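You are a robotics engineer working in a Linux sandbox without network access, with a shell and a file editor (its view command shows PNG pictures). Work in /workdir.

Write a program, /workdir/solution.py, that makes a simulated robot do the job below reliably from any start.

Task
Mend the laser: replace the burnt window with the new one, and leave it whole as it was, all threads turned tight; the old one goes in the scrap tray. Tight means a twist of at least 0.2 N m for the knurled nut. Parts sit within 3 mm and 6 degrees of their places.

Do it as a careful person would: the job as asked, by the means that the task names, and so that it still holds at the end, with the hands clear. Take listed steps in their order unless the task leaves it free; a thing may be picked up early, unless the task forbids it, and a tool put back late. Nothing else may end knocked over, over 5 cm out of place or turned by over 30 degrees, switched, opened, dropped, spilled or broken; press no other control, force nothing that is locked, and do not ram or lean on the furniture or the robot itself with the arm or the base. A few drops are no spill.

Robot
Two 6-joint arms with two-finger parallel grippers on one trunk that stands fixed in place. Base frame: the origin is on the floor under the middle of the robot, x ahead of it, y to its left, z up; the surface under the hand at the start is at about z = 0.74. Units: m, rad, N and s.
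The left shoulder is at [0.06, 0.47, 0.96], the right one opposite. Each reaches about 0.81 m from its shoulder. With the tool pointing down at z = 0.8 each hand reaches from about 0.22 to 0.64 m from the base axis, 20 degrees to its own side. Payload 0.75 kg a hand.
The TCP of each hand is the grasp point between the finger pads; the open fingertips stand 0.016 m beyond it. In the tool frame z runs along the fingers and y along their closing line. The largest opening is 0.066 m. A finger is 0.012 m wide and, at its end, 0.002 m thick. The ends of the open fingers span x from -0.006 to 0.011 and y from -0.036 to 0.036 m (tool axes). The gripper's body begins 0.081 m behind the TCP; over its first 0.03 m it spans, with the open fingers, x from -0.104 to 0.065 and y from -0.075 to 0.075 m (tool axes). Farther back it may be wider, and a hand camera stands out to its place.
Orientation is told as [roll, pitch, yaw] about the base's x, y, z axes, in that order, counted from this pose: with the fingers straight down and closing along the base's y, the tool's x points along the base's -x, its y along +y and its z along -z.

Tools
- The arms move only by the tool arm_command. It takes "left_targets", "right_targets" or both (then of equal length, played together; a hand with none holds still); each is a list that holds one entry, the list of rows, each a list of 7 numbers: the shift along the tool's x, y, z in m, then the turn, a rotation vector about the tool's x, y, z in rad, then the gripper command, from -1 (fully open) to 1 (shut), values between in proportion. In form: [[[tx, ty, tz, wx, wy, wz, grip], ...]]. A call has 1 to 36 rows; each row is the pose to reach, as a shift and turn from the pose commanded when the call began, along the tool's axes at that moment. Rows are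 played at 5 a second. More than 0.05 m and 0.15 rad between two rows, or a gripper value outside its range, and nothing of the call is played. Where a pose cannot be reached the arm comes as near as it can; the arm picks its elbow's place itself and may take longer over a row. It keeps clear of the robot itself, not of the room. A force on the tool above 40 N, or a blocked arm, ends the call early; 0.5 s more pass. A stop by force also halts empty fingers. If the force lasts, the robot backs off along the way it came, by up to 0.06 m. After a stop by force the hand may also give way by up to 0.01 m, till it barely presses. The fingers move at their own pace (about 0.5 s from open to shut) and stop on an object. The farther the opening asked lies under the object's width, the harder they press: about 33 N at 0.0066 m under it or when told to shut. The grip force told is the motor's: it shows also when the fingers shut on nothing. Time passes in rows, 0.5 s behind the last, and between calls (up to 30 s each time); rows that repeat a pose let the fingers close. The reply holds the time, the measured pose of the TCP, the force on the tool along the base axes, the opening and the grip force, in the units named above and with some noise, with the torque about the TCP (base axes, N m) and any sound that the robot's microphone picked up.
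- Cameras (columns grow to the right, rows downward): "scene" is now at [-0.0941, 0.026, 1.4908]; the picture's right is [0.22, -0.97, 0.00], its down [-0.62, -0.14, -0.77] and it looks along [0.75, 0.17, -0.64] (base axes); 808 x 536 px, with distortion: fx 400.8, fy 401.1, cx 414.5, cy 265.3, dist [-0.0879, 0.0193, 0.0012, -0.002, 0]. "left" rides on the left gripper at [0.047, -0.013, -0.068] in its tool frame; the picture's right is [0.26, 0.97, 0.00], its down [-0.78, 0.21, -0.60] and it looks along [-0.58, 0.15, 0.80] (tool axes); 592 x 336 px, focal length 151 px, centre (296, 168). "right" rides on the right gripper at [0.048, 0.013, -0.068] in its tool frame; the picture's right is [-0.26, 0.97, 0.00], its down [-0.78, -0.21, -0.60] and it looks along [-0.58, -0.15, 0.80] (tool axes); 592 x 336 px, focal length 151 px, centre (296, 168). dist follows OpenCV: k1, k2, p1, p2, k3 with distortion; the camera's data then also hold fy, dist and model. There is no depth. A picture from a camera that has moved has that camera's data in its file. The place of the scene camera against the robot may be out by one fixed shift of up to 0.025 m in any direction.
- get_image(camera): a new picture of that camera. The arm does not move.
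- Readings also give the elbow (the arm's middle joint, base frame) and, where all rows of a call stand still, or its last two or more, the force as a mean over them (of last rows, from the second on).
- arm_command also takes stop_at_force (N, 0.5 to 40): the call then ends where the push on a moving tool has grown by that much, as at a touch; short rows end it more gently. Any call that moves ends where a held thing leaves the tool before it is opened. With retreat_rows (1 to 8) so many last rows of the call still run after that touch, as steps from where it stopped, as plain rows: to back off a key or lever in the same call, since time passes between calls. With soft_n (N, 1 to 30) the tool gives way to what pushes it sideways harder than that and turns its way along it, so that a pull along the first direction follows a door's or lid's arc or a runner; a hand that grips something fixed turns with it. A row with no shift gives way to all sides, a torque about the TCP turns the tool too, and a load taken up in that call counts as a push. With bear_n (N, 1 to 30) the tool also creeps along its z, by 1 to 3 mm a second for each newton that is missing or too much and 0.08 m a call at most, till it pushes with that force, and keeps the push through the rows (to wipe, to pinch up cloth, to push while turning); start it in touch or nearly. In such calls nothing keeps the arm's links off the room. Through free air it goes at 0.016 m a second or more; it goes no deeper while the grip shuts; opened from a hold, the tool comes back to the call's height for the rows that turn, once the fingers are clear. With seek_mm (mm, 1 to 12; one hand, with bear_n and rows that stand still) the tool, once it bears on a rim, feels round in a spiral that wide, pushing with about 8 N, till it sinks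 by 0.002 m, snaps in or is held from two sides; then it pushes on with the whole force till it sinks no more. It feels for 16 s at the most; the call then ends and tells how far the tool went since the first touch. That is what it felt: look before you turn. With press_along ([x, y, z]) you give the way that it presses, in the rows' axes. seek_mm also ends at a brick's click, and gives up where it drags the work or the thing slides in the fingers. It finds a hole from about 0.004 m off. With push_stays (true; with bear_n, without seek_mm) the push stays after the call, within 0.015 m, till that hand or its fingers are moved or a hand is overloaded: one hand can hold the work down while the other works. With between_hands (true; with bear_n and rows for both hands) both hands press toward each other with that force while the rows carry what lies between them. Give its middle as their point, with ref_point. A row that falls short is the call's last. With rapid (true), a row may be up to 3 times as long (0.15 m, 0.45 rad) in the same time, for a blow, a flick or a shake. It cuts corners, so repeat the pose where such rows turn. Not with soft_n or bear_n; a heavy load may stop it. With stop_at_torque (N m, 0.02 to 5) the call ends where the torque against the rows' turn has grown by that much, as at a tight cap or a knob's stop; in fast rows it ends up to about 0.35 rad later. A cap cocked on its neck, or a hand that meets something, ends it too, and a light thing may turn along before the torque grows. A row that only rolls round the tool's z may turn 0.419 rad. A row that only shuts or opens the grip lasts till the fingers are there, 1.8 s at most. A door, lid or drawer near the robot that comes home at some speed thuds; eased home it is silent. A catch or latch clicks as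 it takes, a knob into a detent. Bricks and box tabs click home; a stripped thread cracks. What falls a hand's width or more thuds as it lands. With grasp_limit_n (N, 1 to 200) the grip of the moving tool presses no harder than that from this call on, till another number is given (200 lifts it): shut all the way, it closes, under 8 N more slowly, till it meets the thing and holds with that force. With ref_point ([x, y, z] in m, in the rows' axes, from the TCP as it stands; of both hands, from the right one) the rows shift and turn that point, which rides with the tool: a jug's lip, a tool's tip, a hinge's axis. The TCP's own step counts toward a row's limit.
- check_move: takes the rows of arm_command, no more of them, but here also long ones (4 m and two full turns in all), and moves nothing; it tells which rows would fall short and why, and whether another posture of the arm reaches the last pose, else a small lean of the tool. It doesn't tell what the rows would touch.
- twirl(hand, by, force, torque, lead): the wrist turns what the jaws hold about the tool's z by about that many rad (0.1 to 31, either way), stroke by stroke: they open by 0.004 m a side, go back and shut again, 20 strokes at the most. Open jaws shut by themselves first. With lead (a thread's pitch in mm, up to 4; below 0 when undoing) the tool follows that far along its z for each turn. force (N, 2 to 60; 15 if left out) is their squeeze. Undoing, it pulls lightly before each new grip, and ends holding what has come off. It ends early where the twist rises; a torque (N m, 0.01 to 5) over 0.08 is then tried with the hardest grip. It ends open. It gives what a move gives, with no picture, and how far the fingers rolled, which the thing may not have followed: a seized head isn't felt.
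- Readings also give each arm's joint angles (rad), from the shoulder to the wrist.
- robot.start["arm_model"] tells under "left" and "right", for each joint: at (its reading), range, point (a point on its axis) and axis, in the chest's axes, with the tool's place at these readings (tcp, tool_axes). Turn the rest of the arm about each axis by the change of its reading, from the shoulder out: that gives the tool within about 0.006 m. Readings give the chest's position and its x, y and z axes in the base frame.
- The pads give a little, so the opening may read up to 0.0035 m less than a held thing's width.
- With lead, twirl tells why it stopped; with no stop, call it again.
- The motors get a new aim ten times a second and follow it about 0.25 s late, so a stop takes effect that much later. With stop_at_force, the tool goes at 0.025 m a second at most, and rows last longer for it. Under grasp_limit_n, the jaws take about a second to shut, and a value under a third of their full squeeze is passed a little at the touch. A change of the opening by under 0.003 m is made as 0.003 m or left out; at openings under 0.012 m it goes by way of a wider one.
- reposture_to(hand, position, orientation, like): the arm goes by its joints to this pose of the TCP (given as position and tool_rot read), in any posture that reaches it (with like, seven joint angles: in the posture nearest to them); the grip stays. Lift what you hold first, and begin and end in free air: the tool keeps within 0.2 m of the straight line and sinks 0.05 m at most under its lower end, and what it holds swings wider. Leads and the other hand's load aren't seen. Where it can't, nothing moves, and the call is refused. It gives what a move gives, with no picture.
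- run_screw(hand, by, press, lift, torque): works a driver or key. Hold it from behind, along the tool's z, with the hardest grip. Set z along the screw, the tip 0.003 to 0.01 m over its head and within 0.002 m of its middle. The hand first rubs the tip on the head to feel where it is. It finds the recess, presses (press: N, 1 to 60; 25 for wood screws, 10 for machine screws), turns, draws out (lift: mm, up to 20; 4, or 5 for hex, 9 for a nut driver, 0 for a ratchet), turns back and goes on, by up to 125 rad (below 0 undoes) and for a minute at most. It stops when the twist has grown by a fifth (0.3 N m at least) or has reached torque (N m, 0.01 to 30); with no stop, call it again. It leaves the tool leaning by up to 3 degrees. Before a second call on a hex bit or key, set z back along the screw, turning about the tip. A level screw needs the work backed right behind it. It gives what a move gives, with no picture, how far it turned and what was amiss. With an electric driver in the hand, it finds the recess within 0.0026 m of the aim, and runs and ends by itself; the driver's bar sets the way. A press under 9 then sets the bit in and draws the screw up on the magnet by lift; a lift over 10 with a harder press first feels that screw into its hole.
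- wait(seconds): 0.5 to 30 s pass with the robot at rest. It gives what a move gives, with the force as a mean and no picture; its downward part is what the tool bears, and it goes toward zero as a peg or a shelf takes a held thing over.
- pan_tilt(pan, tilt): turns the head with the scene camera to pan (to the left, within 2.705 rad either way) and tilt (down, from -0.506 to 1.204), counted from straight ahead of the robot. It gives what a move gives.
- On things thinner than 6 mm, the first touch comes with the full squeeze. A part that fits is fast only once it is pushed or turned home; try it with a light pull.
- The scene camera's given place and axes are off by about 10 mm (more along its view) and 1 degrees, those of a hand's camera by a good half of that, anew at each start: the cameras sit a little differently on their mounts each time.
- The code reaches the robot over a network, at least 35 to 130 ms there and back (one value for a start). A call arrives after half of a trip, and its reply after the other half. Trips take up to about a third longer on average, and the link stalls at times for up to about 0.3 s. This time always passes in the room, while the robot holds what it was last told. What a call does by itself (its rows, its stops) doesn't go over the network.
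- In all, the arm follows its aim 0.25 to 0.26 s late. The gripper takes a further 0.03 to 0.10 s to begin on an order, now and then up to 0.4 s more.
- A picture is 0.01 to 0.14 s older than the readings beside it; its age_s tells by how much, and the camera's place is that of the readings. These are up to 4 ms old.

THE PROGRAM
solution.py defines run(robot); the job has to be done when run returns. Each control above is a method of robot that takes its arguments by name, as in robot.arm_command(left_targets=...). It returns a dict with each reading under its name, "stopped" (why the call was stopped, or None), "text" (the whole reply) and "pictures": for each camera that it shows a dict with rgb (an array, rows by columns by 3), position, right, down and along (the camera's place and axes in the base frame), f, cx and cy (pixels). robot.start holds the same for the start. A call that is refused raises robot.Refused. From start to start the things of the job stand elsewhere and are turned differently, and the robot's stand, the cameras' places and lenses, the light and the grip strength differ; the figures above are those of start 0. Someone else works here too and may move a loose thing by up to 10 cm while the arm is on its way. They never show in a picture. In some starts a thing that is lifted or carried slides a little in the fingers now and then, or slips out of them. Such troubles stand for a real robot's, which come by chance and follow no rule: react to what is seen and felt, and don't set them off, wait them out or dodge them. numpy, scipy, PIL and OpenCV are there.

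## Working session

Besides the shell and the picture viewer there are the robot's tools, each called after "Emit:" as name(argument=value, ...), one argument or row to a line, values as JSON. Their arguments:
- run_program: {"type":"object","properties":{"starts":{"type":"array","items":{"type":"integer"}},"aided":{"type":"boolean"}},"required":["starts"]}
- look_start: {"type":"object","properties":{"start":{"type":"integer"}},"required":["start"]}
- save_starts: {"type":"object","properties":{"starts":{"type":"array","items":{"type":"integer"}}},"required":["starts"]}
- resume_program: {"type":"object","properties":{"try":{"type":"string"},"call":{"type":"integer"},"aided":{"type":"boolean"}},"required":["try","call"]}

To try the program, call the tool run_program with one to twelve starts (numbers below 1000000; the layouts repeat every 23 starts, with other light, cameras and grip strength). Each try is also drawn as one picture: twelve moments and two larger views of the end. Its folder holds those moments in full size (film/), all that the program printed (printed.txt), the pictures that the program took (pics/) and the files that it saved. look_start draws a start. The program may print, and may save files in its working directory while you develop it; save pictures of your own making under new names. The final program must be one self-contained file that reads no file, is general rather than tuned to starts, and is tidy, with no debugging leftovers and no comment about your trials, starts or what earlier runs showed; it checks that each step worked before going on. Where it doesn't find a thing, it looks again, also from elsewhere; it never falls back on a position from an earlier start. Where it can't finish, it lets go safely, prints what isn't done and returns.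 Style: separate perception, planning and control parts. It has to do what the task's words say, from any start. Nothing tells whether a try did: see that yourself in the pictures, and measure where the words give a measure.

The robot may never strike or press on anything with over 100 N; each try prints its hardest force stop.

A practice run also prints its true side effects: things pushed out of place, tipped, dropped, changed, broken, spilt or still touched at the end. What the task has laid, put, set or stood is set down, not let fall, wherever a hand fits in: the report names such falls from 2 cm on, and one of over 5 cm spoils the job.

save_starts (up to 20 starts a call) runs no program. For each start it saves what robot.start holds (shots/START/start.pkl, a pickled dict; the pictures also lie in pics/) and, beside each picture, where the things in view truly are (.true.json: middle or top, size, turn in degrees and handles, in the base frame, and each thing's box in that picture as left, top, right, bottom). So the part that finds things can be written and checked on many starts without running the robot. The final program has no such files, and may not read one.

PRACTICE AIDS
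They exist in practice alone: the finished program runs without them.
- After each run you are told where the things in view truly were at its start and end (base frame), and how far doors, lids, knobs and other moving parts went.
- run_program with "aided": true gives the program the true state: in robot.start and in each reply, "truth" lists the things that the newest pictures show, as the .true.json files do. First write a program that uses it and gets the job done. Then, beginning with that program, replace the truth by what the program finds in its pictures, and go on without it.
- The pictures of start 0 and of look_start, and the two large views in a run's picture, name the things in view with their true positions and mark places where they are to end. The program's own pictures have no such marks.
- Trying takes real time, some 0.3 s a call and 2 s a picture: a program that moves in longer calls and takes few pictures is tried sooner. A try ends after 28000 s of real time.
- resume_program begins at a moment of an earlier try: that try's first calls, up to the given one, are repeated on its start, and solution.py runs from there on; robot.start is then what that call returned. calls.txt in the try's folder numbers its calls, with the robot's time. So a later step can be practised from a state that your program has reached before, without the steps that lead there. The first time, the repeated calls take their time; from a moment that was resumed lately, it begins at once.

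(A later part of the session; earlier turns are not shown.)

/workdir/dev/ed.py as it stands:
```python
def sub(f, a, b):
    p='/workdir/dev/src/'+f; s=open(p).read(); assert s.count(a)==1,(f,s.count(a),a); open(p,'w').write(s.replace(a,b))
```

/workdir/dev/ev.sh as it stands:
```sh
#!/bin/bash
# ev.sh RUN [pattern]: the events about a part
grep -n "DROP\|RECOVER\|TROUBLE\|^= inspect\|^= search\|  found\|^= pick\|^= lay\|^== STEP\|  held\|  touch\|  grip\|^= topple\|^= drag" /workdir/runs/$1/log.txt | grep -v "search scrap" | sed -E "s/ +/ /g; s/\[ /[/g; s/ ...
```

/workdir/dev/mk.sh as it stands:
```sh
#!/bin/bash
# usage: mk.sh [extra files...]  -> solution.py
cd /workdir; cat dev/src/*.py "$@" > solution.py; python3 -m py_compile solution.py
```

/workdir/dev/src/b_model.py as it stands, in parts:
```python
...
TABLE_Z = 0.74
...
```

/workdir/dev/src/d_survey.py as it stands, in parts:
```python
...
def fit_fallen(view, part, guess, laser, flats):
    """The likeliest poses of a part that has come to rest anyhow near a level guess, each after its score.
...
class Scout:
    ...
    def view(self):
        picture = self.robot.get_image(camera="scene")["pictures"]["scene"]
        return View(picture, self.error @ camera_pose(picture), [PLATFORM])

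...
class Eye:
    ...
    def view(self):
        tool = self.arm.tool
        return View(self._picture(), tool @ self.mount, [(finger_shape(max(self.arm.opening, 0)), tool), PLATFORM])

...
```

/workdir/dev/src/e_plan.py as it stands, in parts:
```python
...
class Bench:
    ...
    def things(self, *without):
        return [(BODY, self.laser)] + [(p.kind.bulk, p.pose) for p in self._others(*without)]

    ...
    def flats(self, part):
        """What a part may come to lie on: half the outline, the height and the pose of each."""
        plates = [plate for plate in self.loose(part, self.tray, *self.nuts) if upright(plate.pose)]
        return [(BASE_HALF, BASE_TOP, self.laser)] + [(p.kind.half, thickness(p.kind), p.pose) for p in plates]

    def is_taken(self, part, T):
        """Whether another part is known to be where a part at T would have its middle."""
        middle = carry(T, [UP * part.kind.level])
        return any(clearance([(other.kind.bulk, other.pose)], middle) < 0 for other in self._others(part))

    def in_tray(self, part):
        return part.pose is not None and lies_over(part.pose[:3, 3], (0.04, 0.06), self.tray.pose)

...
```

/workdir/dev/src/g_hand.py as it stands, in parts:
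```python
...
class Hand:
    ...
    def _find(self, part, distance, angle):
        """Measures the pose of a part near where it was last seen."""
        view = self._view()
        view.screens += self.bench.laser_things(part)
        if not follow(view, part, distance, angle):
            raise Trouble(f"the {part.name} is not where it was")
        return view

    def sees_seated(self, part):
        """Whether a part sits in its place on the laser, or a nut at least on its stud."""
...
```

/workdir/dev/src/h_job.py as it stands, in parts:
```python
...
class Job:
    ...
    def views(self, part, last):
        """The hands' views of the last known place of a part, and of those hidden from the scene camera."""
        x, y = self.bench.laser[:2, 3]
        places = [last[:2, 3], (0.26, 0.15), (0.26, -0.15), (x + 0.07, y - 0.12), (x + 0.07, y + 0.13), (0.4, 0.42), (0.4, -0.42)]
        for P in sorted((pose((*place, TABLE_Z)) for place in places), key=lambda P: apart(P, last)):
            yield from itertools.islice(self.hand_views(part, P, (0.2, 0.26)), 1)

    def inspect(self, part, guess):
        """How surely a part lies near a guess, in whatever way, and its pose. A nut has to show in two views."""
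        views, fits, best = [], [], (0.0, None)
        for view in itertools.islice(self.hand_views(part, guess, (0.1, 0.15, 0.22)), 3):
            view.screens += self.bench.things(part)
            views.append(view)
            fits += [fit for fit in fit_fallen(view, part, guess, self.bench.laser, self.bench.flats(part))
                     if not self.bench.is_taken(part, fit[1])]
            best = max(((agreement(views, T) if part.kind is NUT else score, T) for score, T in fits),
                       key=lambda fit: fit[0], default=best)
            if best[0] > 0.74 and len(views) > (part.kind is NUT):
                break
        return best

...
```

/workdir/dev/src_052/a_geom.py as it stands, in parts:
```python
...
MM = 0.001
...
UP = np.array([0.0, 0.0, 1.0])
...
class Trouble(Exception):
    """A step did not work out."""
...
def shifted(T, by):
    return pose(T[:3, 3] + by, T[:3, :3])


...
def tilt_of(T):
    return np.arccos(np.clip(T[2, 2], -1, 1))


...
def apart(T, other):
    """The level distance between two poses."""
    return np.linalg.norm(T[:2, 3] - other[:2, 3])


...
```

```bash
cd /workdir; cat > /tmp/e.py <<'EOF'
exec(open('/workdir/dev/ed.py').read())
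sub('e_plan.py', '''    def in_tray(self, part):
''', '''    def supported(self, T):
        """A measured pose, set right onto the top of the laser if it lies about there."""
        rise = TABLE_Z + self.stack - T[2, 3]
        return shifted(T, UP * rise) if apart(T, self.laser) < 0.05 and tilt_of(T) < 0.1 and abs(rise) < 6 * MM else T

    def in_tray(self, part):
''')
sub('h_job.py', '''            fits += [fit for fit in fit_fallen(view, part, guess, self.bench.laser, self.bench.flats(part))
                     if not self.bench.is_taken(part, fit[1])]
''', '''            fits += [(score, bench.supported(T)) for score, T in fit_fallen(view, part, guess, bench.laser, bench.flats(part))
                     if not bench.is_taken(part, T)]
''')
sub('h_job.py', '''        views, fits, best = [], [], (0.0, None)
''', '''        bench, views, fits, best = self.bench, [], [], (0.0, None)
''')
sub('h_job.py', '''            view.screens += self.bench.things(part)
            views.append(view)
''', '''            view.screens += bench.things(part)
            views.append(view)
''')
sub('g_hand.py', '''            raise Trouble(f"the {part.name} is not where it was")
        return view
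''', '''            raise Trouble(f"the {part.name} is not where it was")
        part.pose = self.bench.supported(part.pose)
        return view
''')
EOF
python3 /tmp/e.py; W=170 dev/ev.sh 053_start348 | tail -32; dev/mk.sh dev/dbg.py runs/053_start348/state04_563.py dev/dbg2.py
```

```text
752: held [449.2 17.3 866.4] [0.2 -1. 0.4] in [1.8 -0.1 19.7] []
763: held [446.7 18.9 857.5] [-0.7 -0.2 0.4] in [1.8 -0.1 19.9] []
768: held [446.7 18.2 841.8] [-0.2 -0.2 0.2] in [1.8 -0.1 19.9] []
771: touch 0.8 2
782:== STEP put on the nozzle t=906 real=1160
794: found [332.5 316.3 741.5] [-1.9 -0.3 -0.4] []
800: found [332.4 318. 741.2] [-2. -0.6 -0.2] []
804: grip 43.9 [0.4 -0.2 0.6] 2
808: held [334.8 318.3 764.4] [-2. -1.3 0.3] in [2.7 -0. 18.1] []
809:= pick left done in 16
816: held [410.5 19.2 890.5] [0.7 0.2 0. ] in [2.7 -0. 18.1] []
821: held [412.6 16.3 890. ] [-0.2 -0.4 -0.1] in [2.7 -0. 18. ] []
830: held [428.2 18.8 875.8] [0.6 0.3 0.1] in [2.7 -0. 17.9] []
840: held [446.5 18.7 873.8] [0.1 0.4 0.4] in [2.7 -0. 18.2] []
853: held [448. 17.9 861.5] [6.5 -0.3 0.3] in [1.9 -0. 18.4] []
869: held [447.4 17.4 859.5] [4.9 -0.1 -0. ] in [1.5 -0. 18.7] []
874:!! TROUBLE in settle: it slipped out of the fingers
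877:-- RECOVER state04_563
923:= inspect [426. 15. 847.8] [0. 0. 25.] -> 0.90 [429.9 17.5 844.7] [0.8 0.9 -156.6] []
924:= search nozzle [429.9 17.5 844.7] [0.8 0.9 -156.6] []
930:-- RECOVER state04_584
976:= inspect [426. 15. 847.8] [0. 0. 25.] -> 0.89 [429.8 17.3 844.4] [0.7 -0.4 23.5] []
977:= search nozzle [429.8 17.3 844.4] [0.7 -0.4 23.5] []
983:-- RECOVER state04_605
1029:= inspect [426. 15. 847.8] [0. 0. 25.] -> 0.90 [430. 17.2 844.7] [0.7 0.8 -156.5] []
1030:= search nozzle [430. 17.2 844.7] [0.7 0.8 -156.5] []
1036:-- RECOVER state04_626
1082:= inspect [426. 15. 847.8] [0. 0. 25.] -> 0.89 [430.1 17.6 844.7] [0.8 1.1 -156.6] []
1083:= search nozzle [430.1 17.6 844.7] [0.8 1.1 -156.6] []
1089:-- RECOVER state04_647
1135:= inspect [426. 15. 847.8] [0. 0. 25.] -> 0.89 [429.9 17.5 844.9] [0.5 -0.7 23.5] []
1136:= search nozzle [429.9 17.5 844.9] [0.5 -0.7 23.5] []
```

Emit:
resume_program(
  try="053_start348",
  call=563,
)

```text
start 348: the program ran to its end; ended at 1557 s after 335 calls; force stops 0; side effects: none; picture: runs/054_start348/film.png
truly, at the start (base frame, m): new window middle [0.496, -0.105, 0.746], turned 8.0 degrees; air jet block middle [0.443, 0.01, 0.84], turned -90.0 degrees; copper nozzle middle [0.443, 0.01, 0.865], turned -90.0 degrees; knurled nut middle [0.443, 0.058, 0.868], turned -90.0 degrees; knurled nut middle [0.443, -0.038, 0.868], turned -90.0 degrees; burnt window middle [0.443, 0.01, 0.826], turned -90.0 degrees; scrap tray top [0.448, 0.28, 0.744], turned -90.0 degrees; scrap tray middle [0.448, 0.28, 0.755], turned -90.0 degrees; clean pad middle [0.428, -0.24, 0.742], turned -90.0 degrees
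truly, at the end (base frame, m): new window middle [0.444, 0.009, 0.826], turned 90.0 degrees; air jet block middle [0.444, 0.009, 0.84], turned -90.0 degrees; copper nozzle middle [0.444, 0.009, 0.865], turned -90.0 degrees; knurled nut middle [0.443, 0.058, 0.868], turned 27.0 degrees; knurled nut middle [0.443, -0.038, 0.868], turned 12.0 degrees; burnt window middle [0.45, 0.279, 0.75], turned -90.0 degrees; scrap tray top [0.448, 0.28, 0.744], turned -90.0 degrees; scrap tray middle [0.448, 0.28, 0.755], turned -90.0 degrees; clean pad middle [0.428, -0.24, 0.742], turned -90.0 degrees
Could not yet put on the nozzle: resumed.
The laser is mended, and the burnt window lies in the scrap tray.
```

```bash
cd /workdir; W=170 dev/ev.sh 054_start348 | head -24; dev/mk.sh dev/dbg.py dev/dbg2.py
```

```text
3:== STEP put on the nozzle t=986 real=1169
6:-- RECOVER state04_3
52:= inspect [426. 15. 847.8] [0. 0. 25.] -> 0.90 [429.9 17.3 847.8] [0.7 -0.6 23.6] []
53:= search nozzle [429.9 17.3 847.8] [0.7 -0.6 23.6] []
65: found [428.9 15.9 847.8] [0.6 -0.5 23.4] []
71: found [428.5 15.3 847.8] [0.6 -0.3 23.4] []
76: grip 43.9 [0. 0.2 0. ] 3
80: held [429.3 15.6 866.4] [2. 0. 23.5] in [3.2 0. 19.9] []
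81:= pick left done in 13
92: held [333.6 302.2 770.9] [-1.1 -0.3 -0.6] in [3.1 -0. 20. ] []
100: touch 0.7 2
105: found [332.7 304.3 741.3] [-1. -0.2 -0.6] []
106:= lay left done in 18
111: found [333.2 303. 741.4] [-1.2 -0.3 -0.9] []
117: found [332.9 303.7 741.3] [-1.4 -0.5 -0.9] []
123: grip 43.9 [-0.5 -0.2 -0.3] 4
127: held [336.5 303.9 764. ] [-1.7 -1.1 -0.2] in [2.5 -0.2 18.6] []
128:= pick left done in 11
135: held [417.3 24.6 898.7] [1.9 -1.4 1.7] in [2.5 -0.1 18.7] []
144: held [413.5 19.9 885.2] [0.6 -0.1 0.2] in [2.6 -0.1 18.7] []
152: held [429.1 19.2 876.7] [0.4 0.2 0.3] in [2.5 -0.1 18.8] []
161: held [448.2 19.1 873.6] [0.3 0. 0.6] in [2.6 -0. 18.9] []
175: held [450.5 15.7 867.5] [0. -1.1 0.2] in [2.4 -0.1 18.8] []
184: held [446.1 19.1 857.6] [0.1 -0.2 0.3] in [2.4 -0.1 18.8] []
```

Emit:
run_program(
  starts=[353,354,355,356,357,358,359,360,361,362,363,364],
)

```text
start 353: the program ran to its end; ended at 1177 s after 685 calls; force stops 0; side effects: none; picture: runs/055_start353/film.png
truly, at the start (base frame, m): new window middle [0.517, -0.035, 0.746], turned 161.0 degrees; air jet block middle [0.443, 0.11, 0.84], turned -90.0 degrees; copper nozzle middle [0.443, 0.11, 0.865], turned -90.0 degrees; knurled nut middle [0.443, 0.158, 0.868], turned -90.0 degrees; knurled nut middle [0.443, 0.062, 0.868], turned -90.0 degrees; burnt window middle [0.443, 0.11, 0.826], turned -90.0 degrees; scrap tray top [0.448, 0.38, 0.744], turned -90.0 degrees; clean pad middle [0.428, -0.14, 0.742], turned -90.0 degrees; scrap tray middle [0.448, 0.38, 0.755], turned -90.0 degrees
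truly, at the end (base frame, m): new window middle [0.444, 0.11, 0.826], turned -90.0 degrees; air jet block middle [0.444, 0.109, 0.84], turned -90.0 degrees; copper nozzle middle [0.444, 0.109, 0.865], turned -90.0 degrees; knurled nut middle [0.443, 0.158, 0.868], turned -146.0 degrees; knurled nut middle [0.443, 0.062, 0.868], turned 20.0 degrees; burnt window middle [0.45, 0.383, 0.75], turned -89.0 degrees; scrap tray top [0.447, 0.38, 0.744], turned -90.0 degrees; scrap tray middle [0.447, 0.38, 0.755], turned -90.0 degrees; clean pad middle [0.428, -0.14, 0.742], turned -90.0 degrees
The laser is mended, and the burnt window lies in the scrap tray.

start 354: the program ran to its end; ended at 1240 s after 721 calls; force stops 0; side effects: none; picture: runs/055_start354/film.png
truly, at the start (base frame, m): new window middle [0.34, -0.082, 0.746], turned -77.0 degrees; air jet block middle [0.443, 0.01, 0.84], turned -90.0 degrees; copper nozzle middle [0.443, 0.01, 0.865], turned -90.0 degrees; knurled nut middle [0.443, 0.058, 0.868], turned -90.0 degrees; knurled nut middle [0.443, -0.038, 0.868], turned -90.0 degrees; burnt window middle [0.443, 0.01, 0.826], turned -90.0 degrees; scrap tray top [0.448, 0.28, 0.744], turned -90.0 degrees; clean pad middle [0.428, -0.24, 0.742], turned -90.0 degrees; scrap tray middle [0.448, 0.28, 0.755], turned -90.0 degrees; leaflet middle [0.652, -0.024, 0.873], turned -96.0 degrees
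truly, at the end (base frame, m): new window middle [0.443, 0.01, 0.826], turned -90.0 degrees; air jet block middle [0.444, 0.01, 0.84], turned -91.0 degrees; copper nozzle middle [0.444, 0.009, 0.865], turned -90.0 degrees; knurled nut middle [0.443, 0.058, 0.868], turned 28.0 degrees; knurled nut middle [0.443, -0.038, 0.868], turned 26.0 degrees; burnt window middle [0.454, 0.281, 0.75], turned -91.0 degrees; scrap tray top [0.448, 0.28, 0.744], turned -90.0 degrees; scrap tray middle [0.448, 0.28, 0.755], turned -90.0 degrees; clean pad middle [0.428, -0.24, 0.742], turned -90.0 degrees
The laser is mended, and the burnt window lies in the scrap tray.

start 355: the program ran to its end; ended at 1340 s after 768 calls; force stops 0; side effects: none; picture: runs/055_start355/film.png
truly, at the start (base frame, m): new window middle [0.327, -0.259, 0.75], turned -55.0 degrees; air jet block middle [0.443, 0.01, 0.84], turned -90.0 degrees; copper nozzle middle [0.443, 0.01, 0.865], turned -90.0 degrees; knurled nut middle [0.443, 0.058, 0.868], turned -90.0 degrees; knurled nut middle [0.443, -0.038, 0.868], turned -90.0 degrees; burnt window middle [0.443, 0.01, 0.826], turned -90.0 degrees; scrap tray top [0.448, 0.28, 0.744], turned -90.0 degrees; clean pad middle [0.356, -0.203, 0.742], turned -103.0 degrees; scrap tray middle [0.448, 0.28, 0.755], turned -90.0 degrees
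truly, at the end (base frame, m): new window middle [0.444, 0.009, 0.826], turned -90.0 degrees; air jet block middle [0.444, 0.009, 0.84], turned -90.0 degrees; copper nozzle middle [0.444, 0.009, 0.865], turned -90.0 degrees; knurled nut middle [0.443, 0.058, 0.868], turned 24.0 degrees; knurled nut middle [0.443, -0.038, 0.868], turned 26.0 degrees; burnt window middle [0.45, 0.28, 0.75], turned -90.0 degrees; scrap tray top [0.448, 0.28, 0.744], turned -90.0 degrees; scrap tray middle [0.448, 0.28, 0.755], turned -90.0 degrees; clean pad middle [0.357, -0.203, 0.742], turned -103.0 degrees
The laser is mended, and the burnt window lies in the scrap tray.

start 356: the program ran to its end; ended at 1213 s after 691 calls; force stops 2, the hardest at 40 N; side effects: none; picture: runs/055_start356/film.png
truly, at the start (base frame, m): new window middle [0.389, -0.183, 0.75], turned -59.0 degrees; air jet block middle [0.443, 0.01, 0.84], turned -90.0 degrees; copper nozzle middle [0.443, 0.01, 0.865], turned -90.0 degrees; knurled nut middle [0.443, 0.058, 0.868], turned -90.0 degrees; knurled nut middle [0.443, -0.038, 0.868], turned -90.0 degrees; burnt window middle [0.443, 0.01, 0.826], turned -90.0 degrees; scrap tray top [0.448, 0.28, 0.744], turned -90.0 degrees; clean pad middle [0.333, -0.21, 0.742], turned -111.0 degrees; scrap tray middle [0.448, 0.28, 0.755], turned -90.0 degrees
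truly, at the end (base frame, m): new window middle [0.444, 0.009, 0.826], turned -90.0 degrees; air jet block middle [0.442, 0.011, 0.84], turned -90.0 degrees; copper nozzle middle [0.32, 0.315, 0.758], turned -94.0 degrees; knurled nut middle [0.381, 0.134, 0.753], turned 101.0 degrees; knurled nut middle [0.45, -0.162, 0.753], turned -172.0 degrees; burnt window middle [0.451, 0.28, 0.75], turned -91.0 degrees; scrap tray top [0.448, 0.28, 0.744], turned -90.0 degrees; scrap tray middle [0.448, 0.28, 0.755], turned -90.0 degrees; clean pad middle [0.333, -0.21, 0.742], turned -111.0 degrees
Could not yet put the burnt window into the scrap tray: the scrap tray is not where it was.
Could not yet put the burnt window into the scrap tray: the scrap tray is not where it was.
Could not yet put the burnt window into the scrap tray: the scrap tray is not where it was.
Could not yet put on the air jet block: the air jet block does not go down to its seat.
Could not yet put on the air jet block: only one of its holes takes a stud.
Could not yet put on the air jet block: only one of its holes takes a stud.
Could not yet put on the air jet block: the left arm did not get through.
Could not yet put on the air jet block: the air jet block does not go down to its seat.
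Stopped: the air jet block does not go down to its seat. Not done: put on the air jet block; put on the nozzle; screw the left nut tight; screw the right nut tight; leave the burnt window in the scrap tray.
While clearing away: the left arm did not get through.

start 357: the program ran to its end; ended at 1319 s after 756 calls; force stops 0; side effects: none; picture: runs/055_start357/film.png
truly, at the start (base frame, m): new window middle [0.542, -0.178, 0.75], turned -111.0 degrees; air jet block middle [0.443, 0.01, 0.84], turned -90.0 degrees; copper nozzle middle [0.443, 0.01, 0.865], turned -90.0 degrees; knurled nut middle [0.443, 0.058, 0.868], turned -90.0 degrees; knurled nut middle [0.443, -0.038, 0.868], turned -90.0 degrees; burnt window middle [0.443, 0.01, 0.826], turned -90.0 degrees; scrap tray top [0.448, 0.28, 0.744], turned -90.0 degrees; scrap tray middle [0.448, 0.28, 0.755], turned -90.0 degrees
truly, at the end (base frame, m): new window middle [0.444, 0.009, 0.826], turned -90.0 degrees; air jet block middle [0.444, 0.009, 0.84], turned -90.0 degrees; copper nozzle middle [0.444, 0.009, 0.865], turned -90.0 degrees; knurled nut middle [0.443, 0.058, 0.868], turned 27.0 degrees; knurled nut middle [0.443, -0.038, 0.868], turned 27.0 degrees; burnt window middle [0.451, 0.28, 0.75], turned -90.0 degrees; scrap tray top [0.447, 0.281, 0.744], turned -90.0 degrees; scrap tray middle [0.447, 0.281, 0.755], turned -90.0 degrees; clean pad middle [0.533, -0.239, 0.742], turned -77.0 degrees
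The laser is mended, and the burnt window lies in the scrap tray.

start 358: the program ran to its end; ended at 1316 s after 762 calls; force stops 0; side effects: none; picture: runs/055_start358/film.png
truly, at the start (base frame, m): new window middle [0.403, -0.287, 0.75], turned 90.0 degrees; air jet block middle [0.443, 0.01, 0.84], turned -90.0 degrees; copper nozzle middle [0.443, 0.01, 0.865], turned -90.0 degrees; knurled nut middle [0.443, 0.058, 0.868], turned -90.0 degrees; knurled nut middle [0.443, -0.038, 0.868], turned -90.0 degrees; burnt window middle [0.443, 0.01, 0.826], turned -90.0 degrees; scrap tray top [0.448, 0.28, 0.744], turned -90.0 degrees; clean pad middle [0.362, -0.259, 0.742], turned -77.0 degrees; scrap tray middle [0.448, 0.28, 0.755], turned -90.0 degrees; leaflet middle [0.697, -0.018, 0.873], turned -74.0 degrees
truly, at the end (base frame, m): new window middle [0.443, 0.009, 0.826], turned 90.0 degrees; air jet block middle [0.444, 0.009, 0.84], turned -90.0 degrees; copper nozzle middle [0.444, 0.009, 0.865], turned -90.0 degrees; knurled nut middle [0.443, 0.058, 0.868], turned 11.0 degrees; knurled nut middle [0.443, -0.038, 0.868], turned 27.0 degrees; burnt window middle [0.45, 0.28, 0.75], turned -90.0 degrees; scrap tray top [0.448, 0.28, 0.744], turned -90.0 degrees; clean pad middle [0.362, -0.259, 0.742], turned -77.0 degrees; scrap tray middle [0.448, 0.28, 0.755], turned -90.0 degrees
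The laser is mended, and the burnt window lies in the scrap tray.

start 359: the program ran to its end; ended at 1590 s after 878 calls; force stops 1, the hardest at 52 N; side effects: none; picture: runs/055_start359/film.png
truly, at the start (base frame, m): new window middle [0.549, -0.061, 0.749], turned -98.0 degrees; air jet block middle [0.493, 0.11, 0.84], turned -90.0 degrees; copper nozzle middle [0.493, 0.11, 0.865], turned -90.0 degrees; knurled nut middle [0.493, 0.158, 0.868], turned -90.0 degrees; knurled nut middle [0.493, 0.062, 0.868], turned -90.0 degrees; burnt window middle [0.493, 0.11, 0.826], turned -90.0 degrees; scrap tray top [0.498, 0.38, 0.744], turned -90.0 degrees; scrap tray middle [0.498, 0.38, 0.755], turned -90.0 degrees; clean pad middle [0.488, -0.13, 0.742], turned -92.0 degrees
truly, at the end (base frame, m): new window middle [0.494, 0.109, 0.826], turned -90.0 degrees; air jet block middle [0.494, 0.109, 0.84], turned -90.0 degrees; copper nozzle middle [0.494, 0.109, 0.865], turned -91.0 degrees; knurled nut middle [0.493, 0.158, 0.868], turned 7.0 degrees; knurled nut middle [0.493, 0.062, 0.868], turned 69.0 degrees; burnt window middle [0.501, 0.383, 0.75], turned -90.0 degrees; scrap tray top [0.498, 0.38, 0.744], turned -90.0 degrees; scrap tray middle [0.498, 0.38, 0.755], turned -90.0 degrees
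Could not yet screw the right nut tight: the fingers do not get a hold of the right nut.
The laser is mended, and the burnt window lies in the scrap tray.

start 360: the program ran to its end; ended at 1122 s after 658 calls; force stops 0; side effects: none; picture: runs/055_start360/film.png
truly, at the start (base frame, m): new window middle [0.423, -0.187, 0.749], turned 14.0 degrees; air jet block middle [0.443, 0.01, 0.84], turned -90.0 degrees; copper nozzle middle [0.443, 0.01, 0.865], turned -90.0 degrees; knurled nut middle [0.443, 0.058, 0.868], turned -90.0 degrees; knurled nut middle [0.443, -0.038, 0.868], turned -90.0 degrees; burnt window middle [0.443, 0.01, 0.826], turned -90.0 degrees; scrap tray top [0.448, 0.28, 0.744], turned -90.0 degrees; clean pad middle [0.394, -0.285, 0.742], turned -125.0 degrees; scrap tray middle [0.448, 0.28, 0.755], turned -90.0 degrees; leaflet middle [0.698, -0.043, 0.873], turned -80.0 degrees
truly, at the end (base frame, m): new window middle [0.444, 0.009, 0.826], turned 90.0 degrees; air jet block middle [0.308, 0.149, 0.747], turned -97.0 degrees; copper nozzle middle [0.331, 0.329, 0.758], turned -91.0 degrees; knurled nut middle [0.381, 0.136, 0.753], turned 103.0 degrees; knurled nut middle [0.424, -0.131, 0.753], turned -166.0 degrees; burnt window middle [0.451, 0.278, 0.75], turned -90.0 degrees; scrap tray top [0.448, 0.28, 0.744], turned -90.0 degrees; clean pad middle [0.394, -0.285, 0.742], turned -125.0 degrees; scrap tray middle [0.448, 0.28, 0.755], turned -90.0 degrees
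Could not yet put on the air jet block: the air jet block does not go down to its seat.
Could not yet put on the air jet block: the air jet block does not go down to its seat.
Could not yet put on the air jet block: the air jet block does not go down to its seat.
Could not yet put on the air jet block: it does not show between the fingers.
Could not yet put on the air jet block: it does not show between the fingers.
Stopped: it does not show between the fingers. Not done: put on the air jet block; put on the nozzle; screw the left nut tight; screw the right nut tight; leave the burnt window in the scrap tray.
While clearing away: it does not show between the fingers.

start 361: the program ran to its end; ended at 1312 s after 753 calls; force stops 2, the hardest at 40 N; side effects: none; picture: runs/055_start361/film.png
truly, at the start (base frame, m): new window middle [0.305, -0.217, 0.746], turned -38.0 degrees; air jet block middle [0.443, 0.01, 0.84], turned -90.0 degrees; copper nozzle middle [0.443, 0.01, 0.865], turned -90.0 degrees; knurled nut middle [0.443, 0.058, 0.868], turned -90.0 degrees; knurled nut middle [0.443, -0.038, 0.868], turned -90.0 degrees; burnt window middle [0.443, 0.01, 0.826], turned -90.0 degrees; scrap tray top [0.448, 0.28, 0.744], turned -90.0 degrees; clean pad middle [0.428, -0.24, 0.742], turned -90.0 degrees; scrap tray middle [0.448, 0.28, 0.755], turned -90.0 degrees
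truly, at the end (base frame, m): new window middle [0.444, 0.009, 0.826], turned -90.0 degrees; air jet block middle [0.444, 0.009, 0.84], turned -90.0 degrees; copper nozzle middle [0.443, 0.009, 0.865], turned -90.0 degrees; knurled nut middle [0.443, 0.058, 0.868], turned 25.0 degrees; knurled nut middle [0.443, -0.038, 0.868], turned 23.0 degrees; burnt window middle [0.45, 0.283, 0.75], turned -89.0 degrees; scrap tray top [0.448, 0.28, 0.744], turned -90.0 degrees; scrap tray middle [0.448, 0.28, 0.755], turned -90.0 degrees; clean pad middle [0.428, -0.24, 0.742], turned -90.0 degrees
The laser is mended, and the burnt window lies in the scrap tray.

start 362: the program ran to its end; ended at 731 s after 397 calls; force stops 0; side effects: none; picture: runs/055_start362/film.png
truly, at the start (base frame, m): new window middle [0.321, -0.063, 0.75], turned 114.0 degrees; air jet block middle [0.443, 0.01, 0.84], turned -90.0 degrees; copper nozzle middle [0.443, 0.01, 0.865], turned -90.0 degrees; knurled nut middle [0.443, 0.058, 0.868], turned -90.0 degrees; knurled nut middle [0.443, -0.038, 0.868], turned -90.0 degrees; burnt window middle [0.443, 0.01, 0.826], turned -90.0 degrees; scrap tray top [0.448, 0.28, 0.744], turned -90.0 degrees; clean pad middle [0.321, -0.112, 0.742], turned -89.0 degrees; scrap tray middle [0.448, 0.28, 0.755], turned -90.0 degrees
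truly, at the end (base frame, m): new window middle [0.296, 0.096, 0.746], turned 90.0 degrees; air jet block middle [0.443, 0.01, 0.84], turned -90.0 degrees; copper nozzle middle [0.231, 0.142, 0.754], turned -38.0 degrees; knurled nut middle [0.379, 0.14, 0.753], turned 102.0 degrees; knurled nut middle [0.418, -0.136, 0.753], turned -165.0 degrees; burnt window middle [0.443, 0.01, 0.826], turned -90.0 degrees; scrap tray top [0.448, 0.28, 0.744], turned -90.0 degrees; scrap tray middle [0.448, 0.28, 0.755], turned -90.0 degrees; clean pad middle [0.321, -0.112, 0.742], turned -89.0 degrees
Could not yet take off the nozzle: it slipped out of the fingers.
Could not yet take off the nozzle: no hand can get at the nozzle.
Could not yet take off the nozzle: no hand can get at the nozzle.
Could not yet take off the nozzle: no hand can get at the nozzle.
Could not yet take off the nozzle: no hand can get at the nozzle.
Stopped: no hand can get at the nozzle. Not done: take off the nozzle; take off the air jet block; put the burnt window into the scrap tray; put on the new window; put on the air jet block; put on the nozzle; screw the left nut tight; screw the right nut tight; leave the burnt window in the scrap tray.

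start 363: the program ran to its end; ended at 1428 s after 764 calls; force stops 0; side effects: none; picture: runs/055_start363/film.png
truly, at the start (base frame, m): new window middle [0.302, -0.156, 0.746], turned -136.0 degrees; air jet block middle [0.443, 0.01, 0.84], turned -90.0 degrees; copper nozzle middle [0.443, 0.01, 0.865], turned -90.0 degrees; knurled nut middle [0.443, 0.058, 0.868], turned -90.0 degrees; knurled nut middle [0.443, -0.038, 0.868], turned -90.0 degrees; burnt window middle [0.443, 0.01, 0.826], turned -90.0 degrees; scrap tray top [0.448, 0.28, 0.744], turned -90.0 degrees; clean pad middle [0.428, -0.24, 0.742], turned -90.0 degrees; scrap tray middle [0.448, 0.28, 0.755], turned -90.0 degrees
truly, at the end (base frame, m): new window middle [0.444, 0.009, 0.826], turned 90.0 degrees; air jet block middle [0.444, 0.009, 0.84], turned -90.0 degrees; copper nozzle middle [0.444, 0.009, 0.865], turned -90.0 degrees; knurled nut middle [0.443, 0.058, 0.868], turned 24.0 degrees; knurled nut middle [0.443, -0.038, 0.868], turned 26.0 degrees; burnt window middle [0.449, 0.28, 0.75], turned -90.0 degrees; scrap tray top [0.448, 0.28, 0.744], turned -90.0 degrees; scrap tray middle [0.448, 0.28, 0.755], turned -90.0 degrees; clean pad middle [0.428, -0.24, 0.742], turned -90.0 degrees
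The laser is mended, and the burnt window lies in the scrap tray.

start 364: the program ran to its end; ended at 1444 s after 811 calls; force stops 0; side effects: none; picture: runs/055_start364/film.png
truly, at the start (base frame, m): new window middle [0.292, -0.016, 0.746], turned -58.0 degrees; air jet block middle [0.443, 0.01, 0.84], turned -90.0 degrees; copper nozzle middle [0.443, 0.01, 0.865], turned -90.0 degrees; knurled nut middle [0.443, 0.058, 0.868], turned -90.0 degrees; knurled nut middle [0.443, -0.038, 0.868], turned -90.0 degrees; burnt window middle [0.443, 0.01, 0.826], turned -90.0 degrees; scrap tray top [0.448, 0.28, 0.744], turned -90.0 degrees; scrap tray middle [0.448, 0.28, 0.755], turned -90.0 degrees; clean pad middle [0.428, -0.24, 0.742], turned -90.0 degrees
truly, at the end (base frame, m): new window middle [0.444, 0.009, 0.826], turned 90.0 degrees; air jet block middle [0.444, 0.009, 0.84], turned -90.0 degrees; copper nozzle middle [0.444, 0.009, 0.865], turned -90.0 degrees; knurled nut middle [0.443, 0.058, 0.868], turned 31.0 degrees; knurled nut middle [0.443, -0.038, 0.868], turned 24.0 degrees; burnt window middle [0.45, 0.281, 0.75], turned -90.0 degrees; scrap tray top [0.448, 0.28, 0.744], turned -90.0 degrees; scrap tray middle [0.448, 0.28, 0.755], turned -90.0 degrees; clean pad middle [0.428, -0.24, 0.742], turned -90.0 degrees
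Could not yet put on the air jet block: the air jet block is not where it was.
The laser is mended, and the burnt window lies in the scrap tray.
```

```bash
cd /workdir; W=170 dev/ev.sh 055_start360 | sed -n '/put on the new/,$p' | head -90
```

```text
572:== STEP put on the new window t=741 real=586
580: found [306.3 -24.2 739.5] [-0. -0.3 -1.2] []
585: found [306.1 -25.3 739.7] [0.3 -0.8 -1.2] []
592: grip 43.4 [-0.3 0.4 -0.2] 5
596: held [305.2 -22.3 752.9] [1.6 -0.8 -1.1] in [2.2 0. 20.7] []
597:= pick left done in 15
604: held [407.1 15. 899.2] [-0.2 -0.1 -0.4] in [2.1 0.1 20.7] []
609: held [408.4 14.7 886.4] [-0.2 -0.3 -0.4] in [2.1 0. 20.7] []
617: held [424.9 16.1 877.5] [0.2 0.2 -0.5] in [2.1 0. 20.7] []
625: held [442.3 15.9 874.3] [-0.2 -0.1 -0.2] in [2.1 -0. 20.6] []
637: held [443. 14.7 860.9] [-0.1 -0.1 -0.5] in [2.1 0. 20.7] []
644: held [444.4 14. 833.6] [-0.7 -0.5 -0.2] in [2.1 -0. 20.5] []
647: touch 0.7 2
658:== STEP put on the air jet block t=814 real=647
668: found [302.6 148.9 740.1] [-0.4 -2. 0.3] []
673: found [302.5 148.2 738.7] [0.1 -1.7 0.3] []
677: grip 43.6 [-1. 0.8 -0.6] 2
681: held [304.3 146.6 761.7] [0.2 -1.8 0.4] in [1.8 0.1 20.8] []
682:= pick left done in 14
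689: held [406.8 16.6 894.5] [0.4 0. -0.3] in [1.8 -0. 20.7] []
694: held [408.1 14.8 888.7] [-0.3 -0.6 -0.4] in [1.8 -0. 20.7] []
702: held [426.1 16.9 878.4] [0.2 -0. -0.3] in [1.8 -0.1 20.6] []
711: held [442. 14.9 874.2] [0.1 -0.1 -0.2] in [1.8 0. 20.7] []
727: held [444.4 13.4 870. ] [0. -0.7 0. ] in [1.6 0. 20.6] []
743: held [442.4 17.3 859.9] [-0.1 -0.3 -0.1] in [1.7 0. 20.4] []
749: held [442.9 16.9 837.6] [-0.2 -0. -0.2] in [1.7 0. 20.8] []
751: touch 4.3 1
752:!! TROUBLE in put_on: the air jet block does not go down to its seat
755:-- RECOVER state05_494
763: held [440.1 16.4 880.6] [0.3 0.5 -0.2] in [1.7 -0.1 20.6] []
773: held [407.4 15.1 895.1] [0.1 0. -0.4] in [1.7 -0.1 20.6] []
778: held [407.4 13.6 889.7] [-0.4 -0.2 -0.4] in [1.7 -0.1 20.6] []
788: held [426.3 14.8 880.6] [-0.3 -0.6 -0.2] in [1.7 -0.1 20.6] []
796: held [441.5 15.1 876.1] [-0.1 0.1 -0.4] in [1.7 -0.1 20.6] []
814: held [445.4 12. 872.5] [0.4 -1.2 0. ] in [1.4 -0.1 20.3] []
830: held [440.7 18.3 857. ] [0.6 -0.1 -0.2] in [1.4 -0.2 20.4] []
835: held [441.8 16.7 840. ] [0.2 0. -0.5] in [1.3 -0.2 20.1] []
837: touch 6.6 1
838:!! TROUBLE in put_on: the air jet block does not go down to its seat
841:-- RECOVER state05_546
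848: held [441.9 18.8 877.2] [1.1 -0.1 -0.3] in [1.2 -0.2 20. ] []
858: held [407.4 15.4 896.9] [-0. 0.1 -0.1] in [1.1 -0.2 20. ] []
863: held [408.5 13.9 889.7] [-0.8 -0.8 -0.2] in [1.2 -0.3 19.9] []
877: held [426.9 15.6 878.4] [-0.2 -0.6 -0.1] in [1.1 -0.3 19.9] []
886: held [443.6 15.5 874.4] [0.3 -0.2 0.1] in [1.1 -0.3 19.9] []
904: held [445.3 12. 873.3] [0.3 -1. -0.2] in [0.7 -0.2 19.7] []
920: held [441. 18.6 845.7] [1.4 0.7 -0.2] in [0.7 -0.4 19.5] []
924: held [443. 15.9 840.4] [0.3 0.2 -0.3] in [0.5 -0.2 19.2] []
926: touch 7.1 1
927:!! TROUBLE in put_on: the air jet block does not go down to its seat
930:-- RECOVER state05_601
938: held [441.3 18.9 881.7] [1.9 0.7 -0.5] in [0.4 -0.3 19.1] []
948: held [407.3 15.1 896.5] [-0.2 0.1 -0.3] in [0.1 -0.3 19.5] []
953: held [407.8 15. 887.7] [-0.6 -1.2 -0.4] in [-0.6 -0.4 20.2] []
970: held [426.5 14.7 876.1] [-2.1 -0.2 -0.1] in [0.1 -0.2 22.5] []
980: held [441.4 19.8 866.2] [1.7 -0.3 -0.6] in [-4.9 1. 26.6] []
1000:!! TROUBLE in _check_hold: it does not show between the fingers
1003:-- RECOVER state05_641
1009:!! TROUBLE in _check_hold: it does not show between the fingers
1012:-- RECOVER state05_644
1022:!! TROUBLE in _check_hold: it does not show between the fingers
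1030:!! TROUBLE in _check_hold: it does not show between the fingers
```

```bash
cd /workdir; W=170 dev/ev.sh 055_start356 | sed -n '/STEP put the burnt/,$p' | head -120
```

```text
530:== STEP put the burnt window into the scrap tray t=661 real=497
548: grip 43.2 [0.5 0.5 -0. ] 2
551: held [443.7 13.3 820.2] [0.6 0. 0.8] in [2.2 -0.2 20.6] []
560: held [443.9 14.7 875.6] [-0.1 -0.1 1.2] in [1.9 0. 20.9] []
571: held [443.1 288.4 804.8] [-0.3 -0.9 0.7] in [1.8 0. 20.9] []
573:!! TROUBLE in _find: the scrap tray is not where it was
576:-- RECOVER state07_389
587: held [441.9 287.8 798.8] [-0.2 -0. -0.2] in [2.1 0. 20.6] []
589:!! TROUBLE in _find: the scrap tray is not where it was
592:-- RECOVER state07_397
603: held [440.7 288.9 797. ] [-0.2 0.2 0.8] in [2.1 -0. 20.6] []
605:!! TROUBLE in _find: the scrap tray is not where it was
608:-- RECOVER state07_405
619: held [441.9 289. 795.3] [0. 0.2 0.2] in [1.2 0.2 23.8] []
621: found [452.1 282.8 735.5] [-0.1 -0. 1.6] []
625: held [451.7 282.5 774.9] [0.8 0. 1.6] in [1.3 -0. 23.4] []
630: touch 0.9 2
635: found [455.6 281.9 745.1] [-0.3 -0.5 1.1] []
636:= lay left done in 8
637:= lay_in_tray left done in 11
639:== STEP put on the new window t=786 real=603
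647: found [303.6 -25.6 737.3] [0.2 -0.4 -0.2] []
652: found [304.6 -26. 738.2] [0.8 -1.2 0.2] []
658: grip 43.5 [-0.7 0.3 -1. ] 4
662: held [304.4 -25.5 755. ] [1.3 -1.7 0.3] in [1.9 0.2 21.5] []
663:= pick left done in 14
670: held [409. 13.4 898.8] [-0.3 -0.2 0.6] in [1.8 0.1 21.5] []
675: held [408.7 14. 888.8] [-0.3 -0.2 1. ] in [1.8 0.1 21.4] []
683: held [426.6 14.5 878.5] [0. 0.1 1.1] in [1.8 0.1 21.4] []
692: held [444.5 13. 875.7] [-0.2 -0.2 1. ] in [1.8 0.1 21.3] []
701: held [443.9 14.2 859.4] [0.2 -0.2 0.9] in [1.8 0.1 21.4] []
708: held [445. 14.3 828.2] [-0.2 0. 1. ] in [2.2 -0.4 20.9] []
711: touch 1.6 2
722:== STEP put on the air jet block t=854 real=662
732: found [312.8 138.5 738.8] [0.9 -1.2 -0.3] []
738: found [313.1 138.7 738.7] [1.6 -1.6 0.1] []
742: grip 43.5 [0.4 0.2 -0.2] 2
746: held [313.6 137.3 761.9] [1.4 -1.9 -0.4] in [2.7 0.2 20. ] []
747:= pick left done in 14
754: held [409.9 15.2 896. ] [0.3 0. 1.1] in [2.6 -0. 20. ] []
759: held [410. 14.4 888.4] [-0.3 -0.6 0.8] in [2.6 -0. 19.9] []
767: held [424.6 13.9 875.8] [0.1 0.1 0.5] in [2.6 -0.1 20. ] []
777: held [443.3 13.6 873.1] [0.4 0. 0.9] in [2.5 0. 20.1] []
791: held [446.2 12. 868.6] [1.3 -0.9 1.3] in [2.2 -0.1 19.7] []
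805: held [442.8 13.6 859.4] [1.7 -0.6 1.2] in [1.8 -0.1 19.5] []
811: held [443.7 13. 838.9] [-0.2 -0. 1.4] in [1.9 -0.2 19.6] []
813: touch 4.0 1
814:!! TROUBLE in put_on: the air jet block does not go down to its seat
817:-- RECOVER state05_514
824: held [445.6 17.8 875.8] [2. -0.3 1.4] in [1.5 -0.2 19.5] []
834: held [408.7 14.5 897.8] [-0.1 0.2 1.1] in [1.5 -0.2 19.6] []
841: held [409.6 12.5 887.2] [-0.5 -0.8 1. ] in [1.5 -0.2 19.5] []
849: held [426.4 13. 878.3] [-0.1 -0.2 0.9] in [1.5 -0.3 19.4] []
857: held [443.4 14.7 872.3] [0.4 -0.1 1.1] in [1.5 -0.2 19.5] []
867: held [444.4 13.7 862.9] [9. -0.6 0.9] in [-0.2 -0.2 18.8] []
868:!! TROUBLE in put_on: only one of its holes takes a stud
871:-- RECOVER state05_540
876: held [443.3 14.6 879.4] [1.7 0.1 0.7] in [-0.3 -0.1 18.8] []
882: held [440.1 449.7 769.2] [0.6 -0.4 -90.1] in [-0.4 -0.1 18.6] []
887: touch 0.6 2
892: found [446.6 450.5 738.9] [2.5 -1.9 -90.3] []
893:= lay left done in 10
903: found [447.9 450.7 738.3] [2.6 -2.4 -89.9] []
908: found [445.6 451.3 739.2] [3.1 -2. -89.6] []
912: grip 43.5 [0.4 -0.4 0.2] 2
916: held [446.7 452.2 762.8] [4.2 -2.6 -89.2] in [4. 0.2 20.2] []
917:= pick left done in 14
924: held [408.7 14.6 893.2] [0.6 -0.1 0.8] in [3.9 -0. 20.4] []
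929: held [408.8 12.4 887.6] [-0.4 -0.5 0.6] in [3.9 -0.1 20.4] []
937: held [426.8 14. 877.2] [0.2 -0.2 1. ] in [3.9 -0.1 20.3] []
946: held [444.5 13.7 874.4] [-0.1 -0.7 0.9] in [3.9 -0.1 20.4] []
957: held [445. 12.2 863.4] [9.6 -0.7 0.4] in [2. -0.2 19.8] []
958:!! TROUBLE in put_on: only one of its holes takes a stud
961:-- RECOVER state05_585
968:-- RECOVER state05_590
972: held [447.4 12.2 893. ] [3.2 -2. 1. ] in [1.6 -0.1 19.9] []
977: held [443.3 447.7 770.8] [0.3 -0.9 -90. ] in [1.5 -0.1 19.8] []
984: touch 1.8 2
989: found [445.7 450.1 740.4] [2.4 -1.5 -90.3] []
990:= lay left done in 11
998: found [446.7 450.7 740.2] [2.7 -2. -89.8] []
1003: found [444.4 451. 740.7] [3.1 -1.8 -89.4] []
1007: grip 43.5 [-0.7 0.6 -0.1] 2
1011: held [445.4 450.1 765.1] [3.5 -2.3 -89. ] in [4.5 0.2 20.5] []
1012:= pick left done in 12
1019: held [410. 17.3 897.2] [1. -1. 1.4] in [4.3 0. 20.6] []
1024: held [410.5 15.4 885.8] [0.5 -0.8 0.9] in [4.4 0. 20.6] []
1032: held [426.8 14. 879. ] [0.4 -0.4 0.7] in [4.3 -0.1 20.6] []
1043: held [444.6 13.9 873.6] [0.3 -0.4 1.1] in [4.3 -0. 20.6] []
1053: held [442.6 12.9 860.8] [0.1 -0.1 1.1] in [4.3 -0. 20.6] []
1059: held [444.2 12. 838.2] [0.3 -0.5 1.4] in [4.2 -0.1 20.6] []
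1061: touch 4.3 1
1062:!! TROUBLE in put_on: the air jet block does not go down to its seat
1065:-- RECOVER state05_639
1072: held [445.5 14.8 875. ] [2. -0.6 1.5] in [3.7 -0.2 20.5] []
1082: held [408.3 14. 895.8] [0.1 0.1 0.6] in [3.7 -0.2 20.6] []
1087: held [410.6 12.6 888. ] [-0.6 -0.9 1.2] in [3.7 -0.2 20.5] []
1096: held [427.9 12.9 880.7] [-0.4 -0.5 1.2] in [3.7 -0.3 20.4] []
1104: held [443.9 13.3 875.6] [0.5 -0.3 0.6] in [3.6 -0.2 20.6] []
1115: held [444.4 12. 869.7] [1.6 -1. 1.1] in [3.1 -0.3 20.2] []
1131: held [443.3 14.1 859.8] [2.4 -0.1 1. ] in [2.6 -0.2 20.4] []
1137: held [444.2 13.7 839.3] [-0.2 0.1 1.5] in [2.7 -0.4 20.3] []
1139: touch 5.6 1
1140:!! TROUBLE in put_on: the air jet block does not go down to its seat
1144:!! TROUBLE in lay: the left arm did not get through
```

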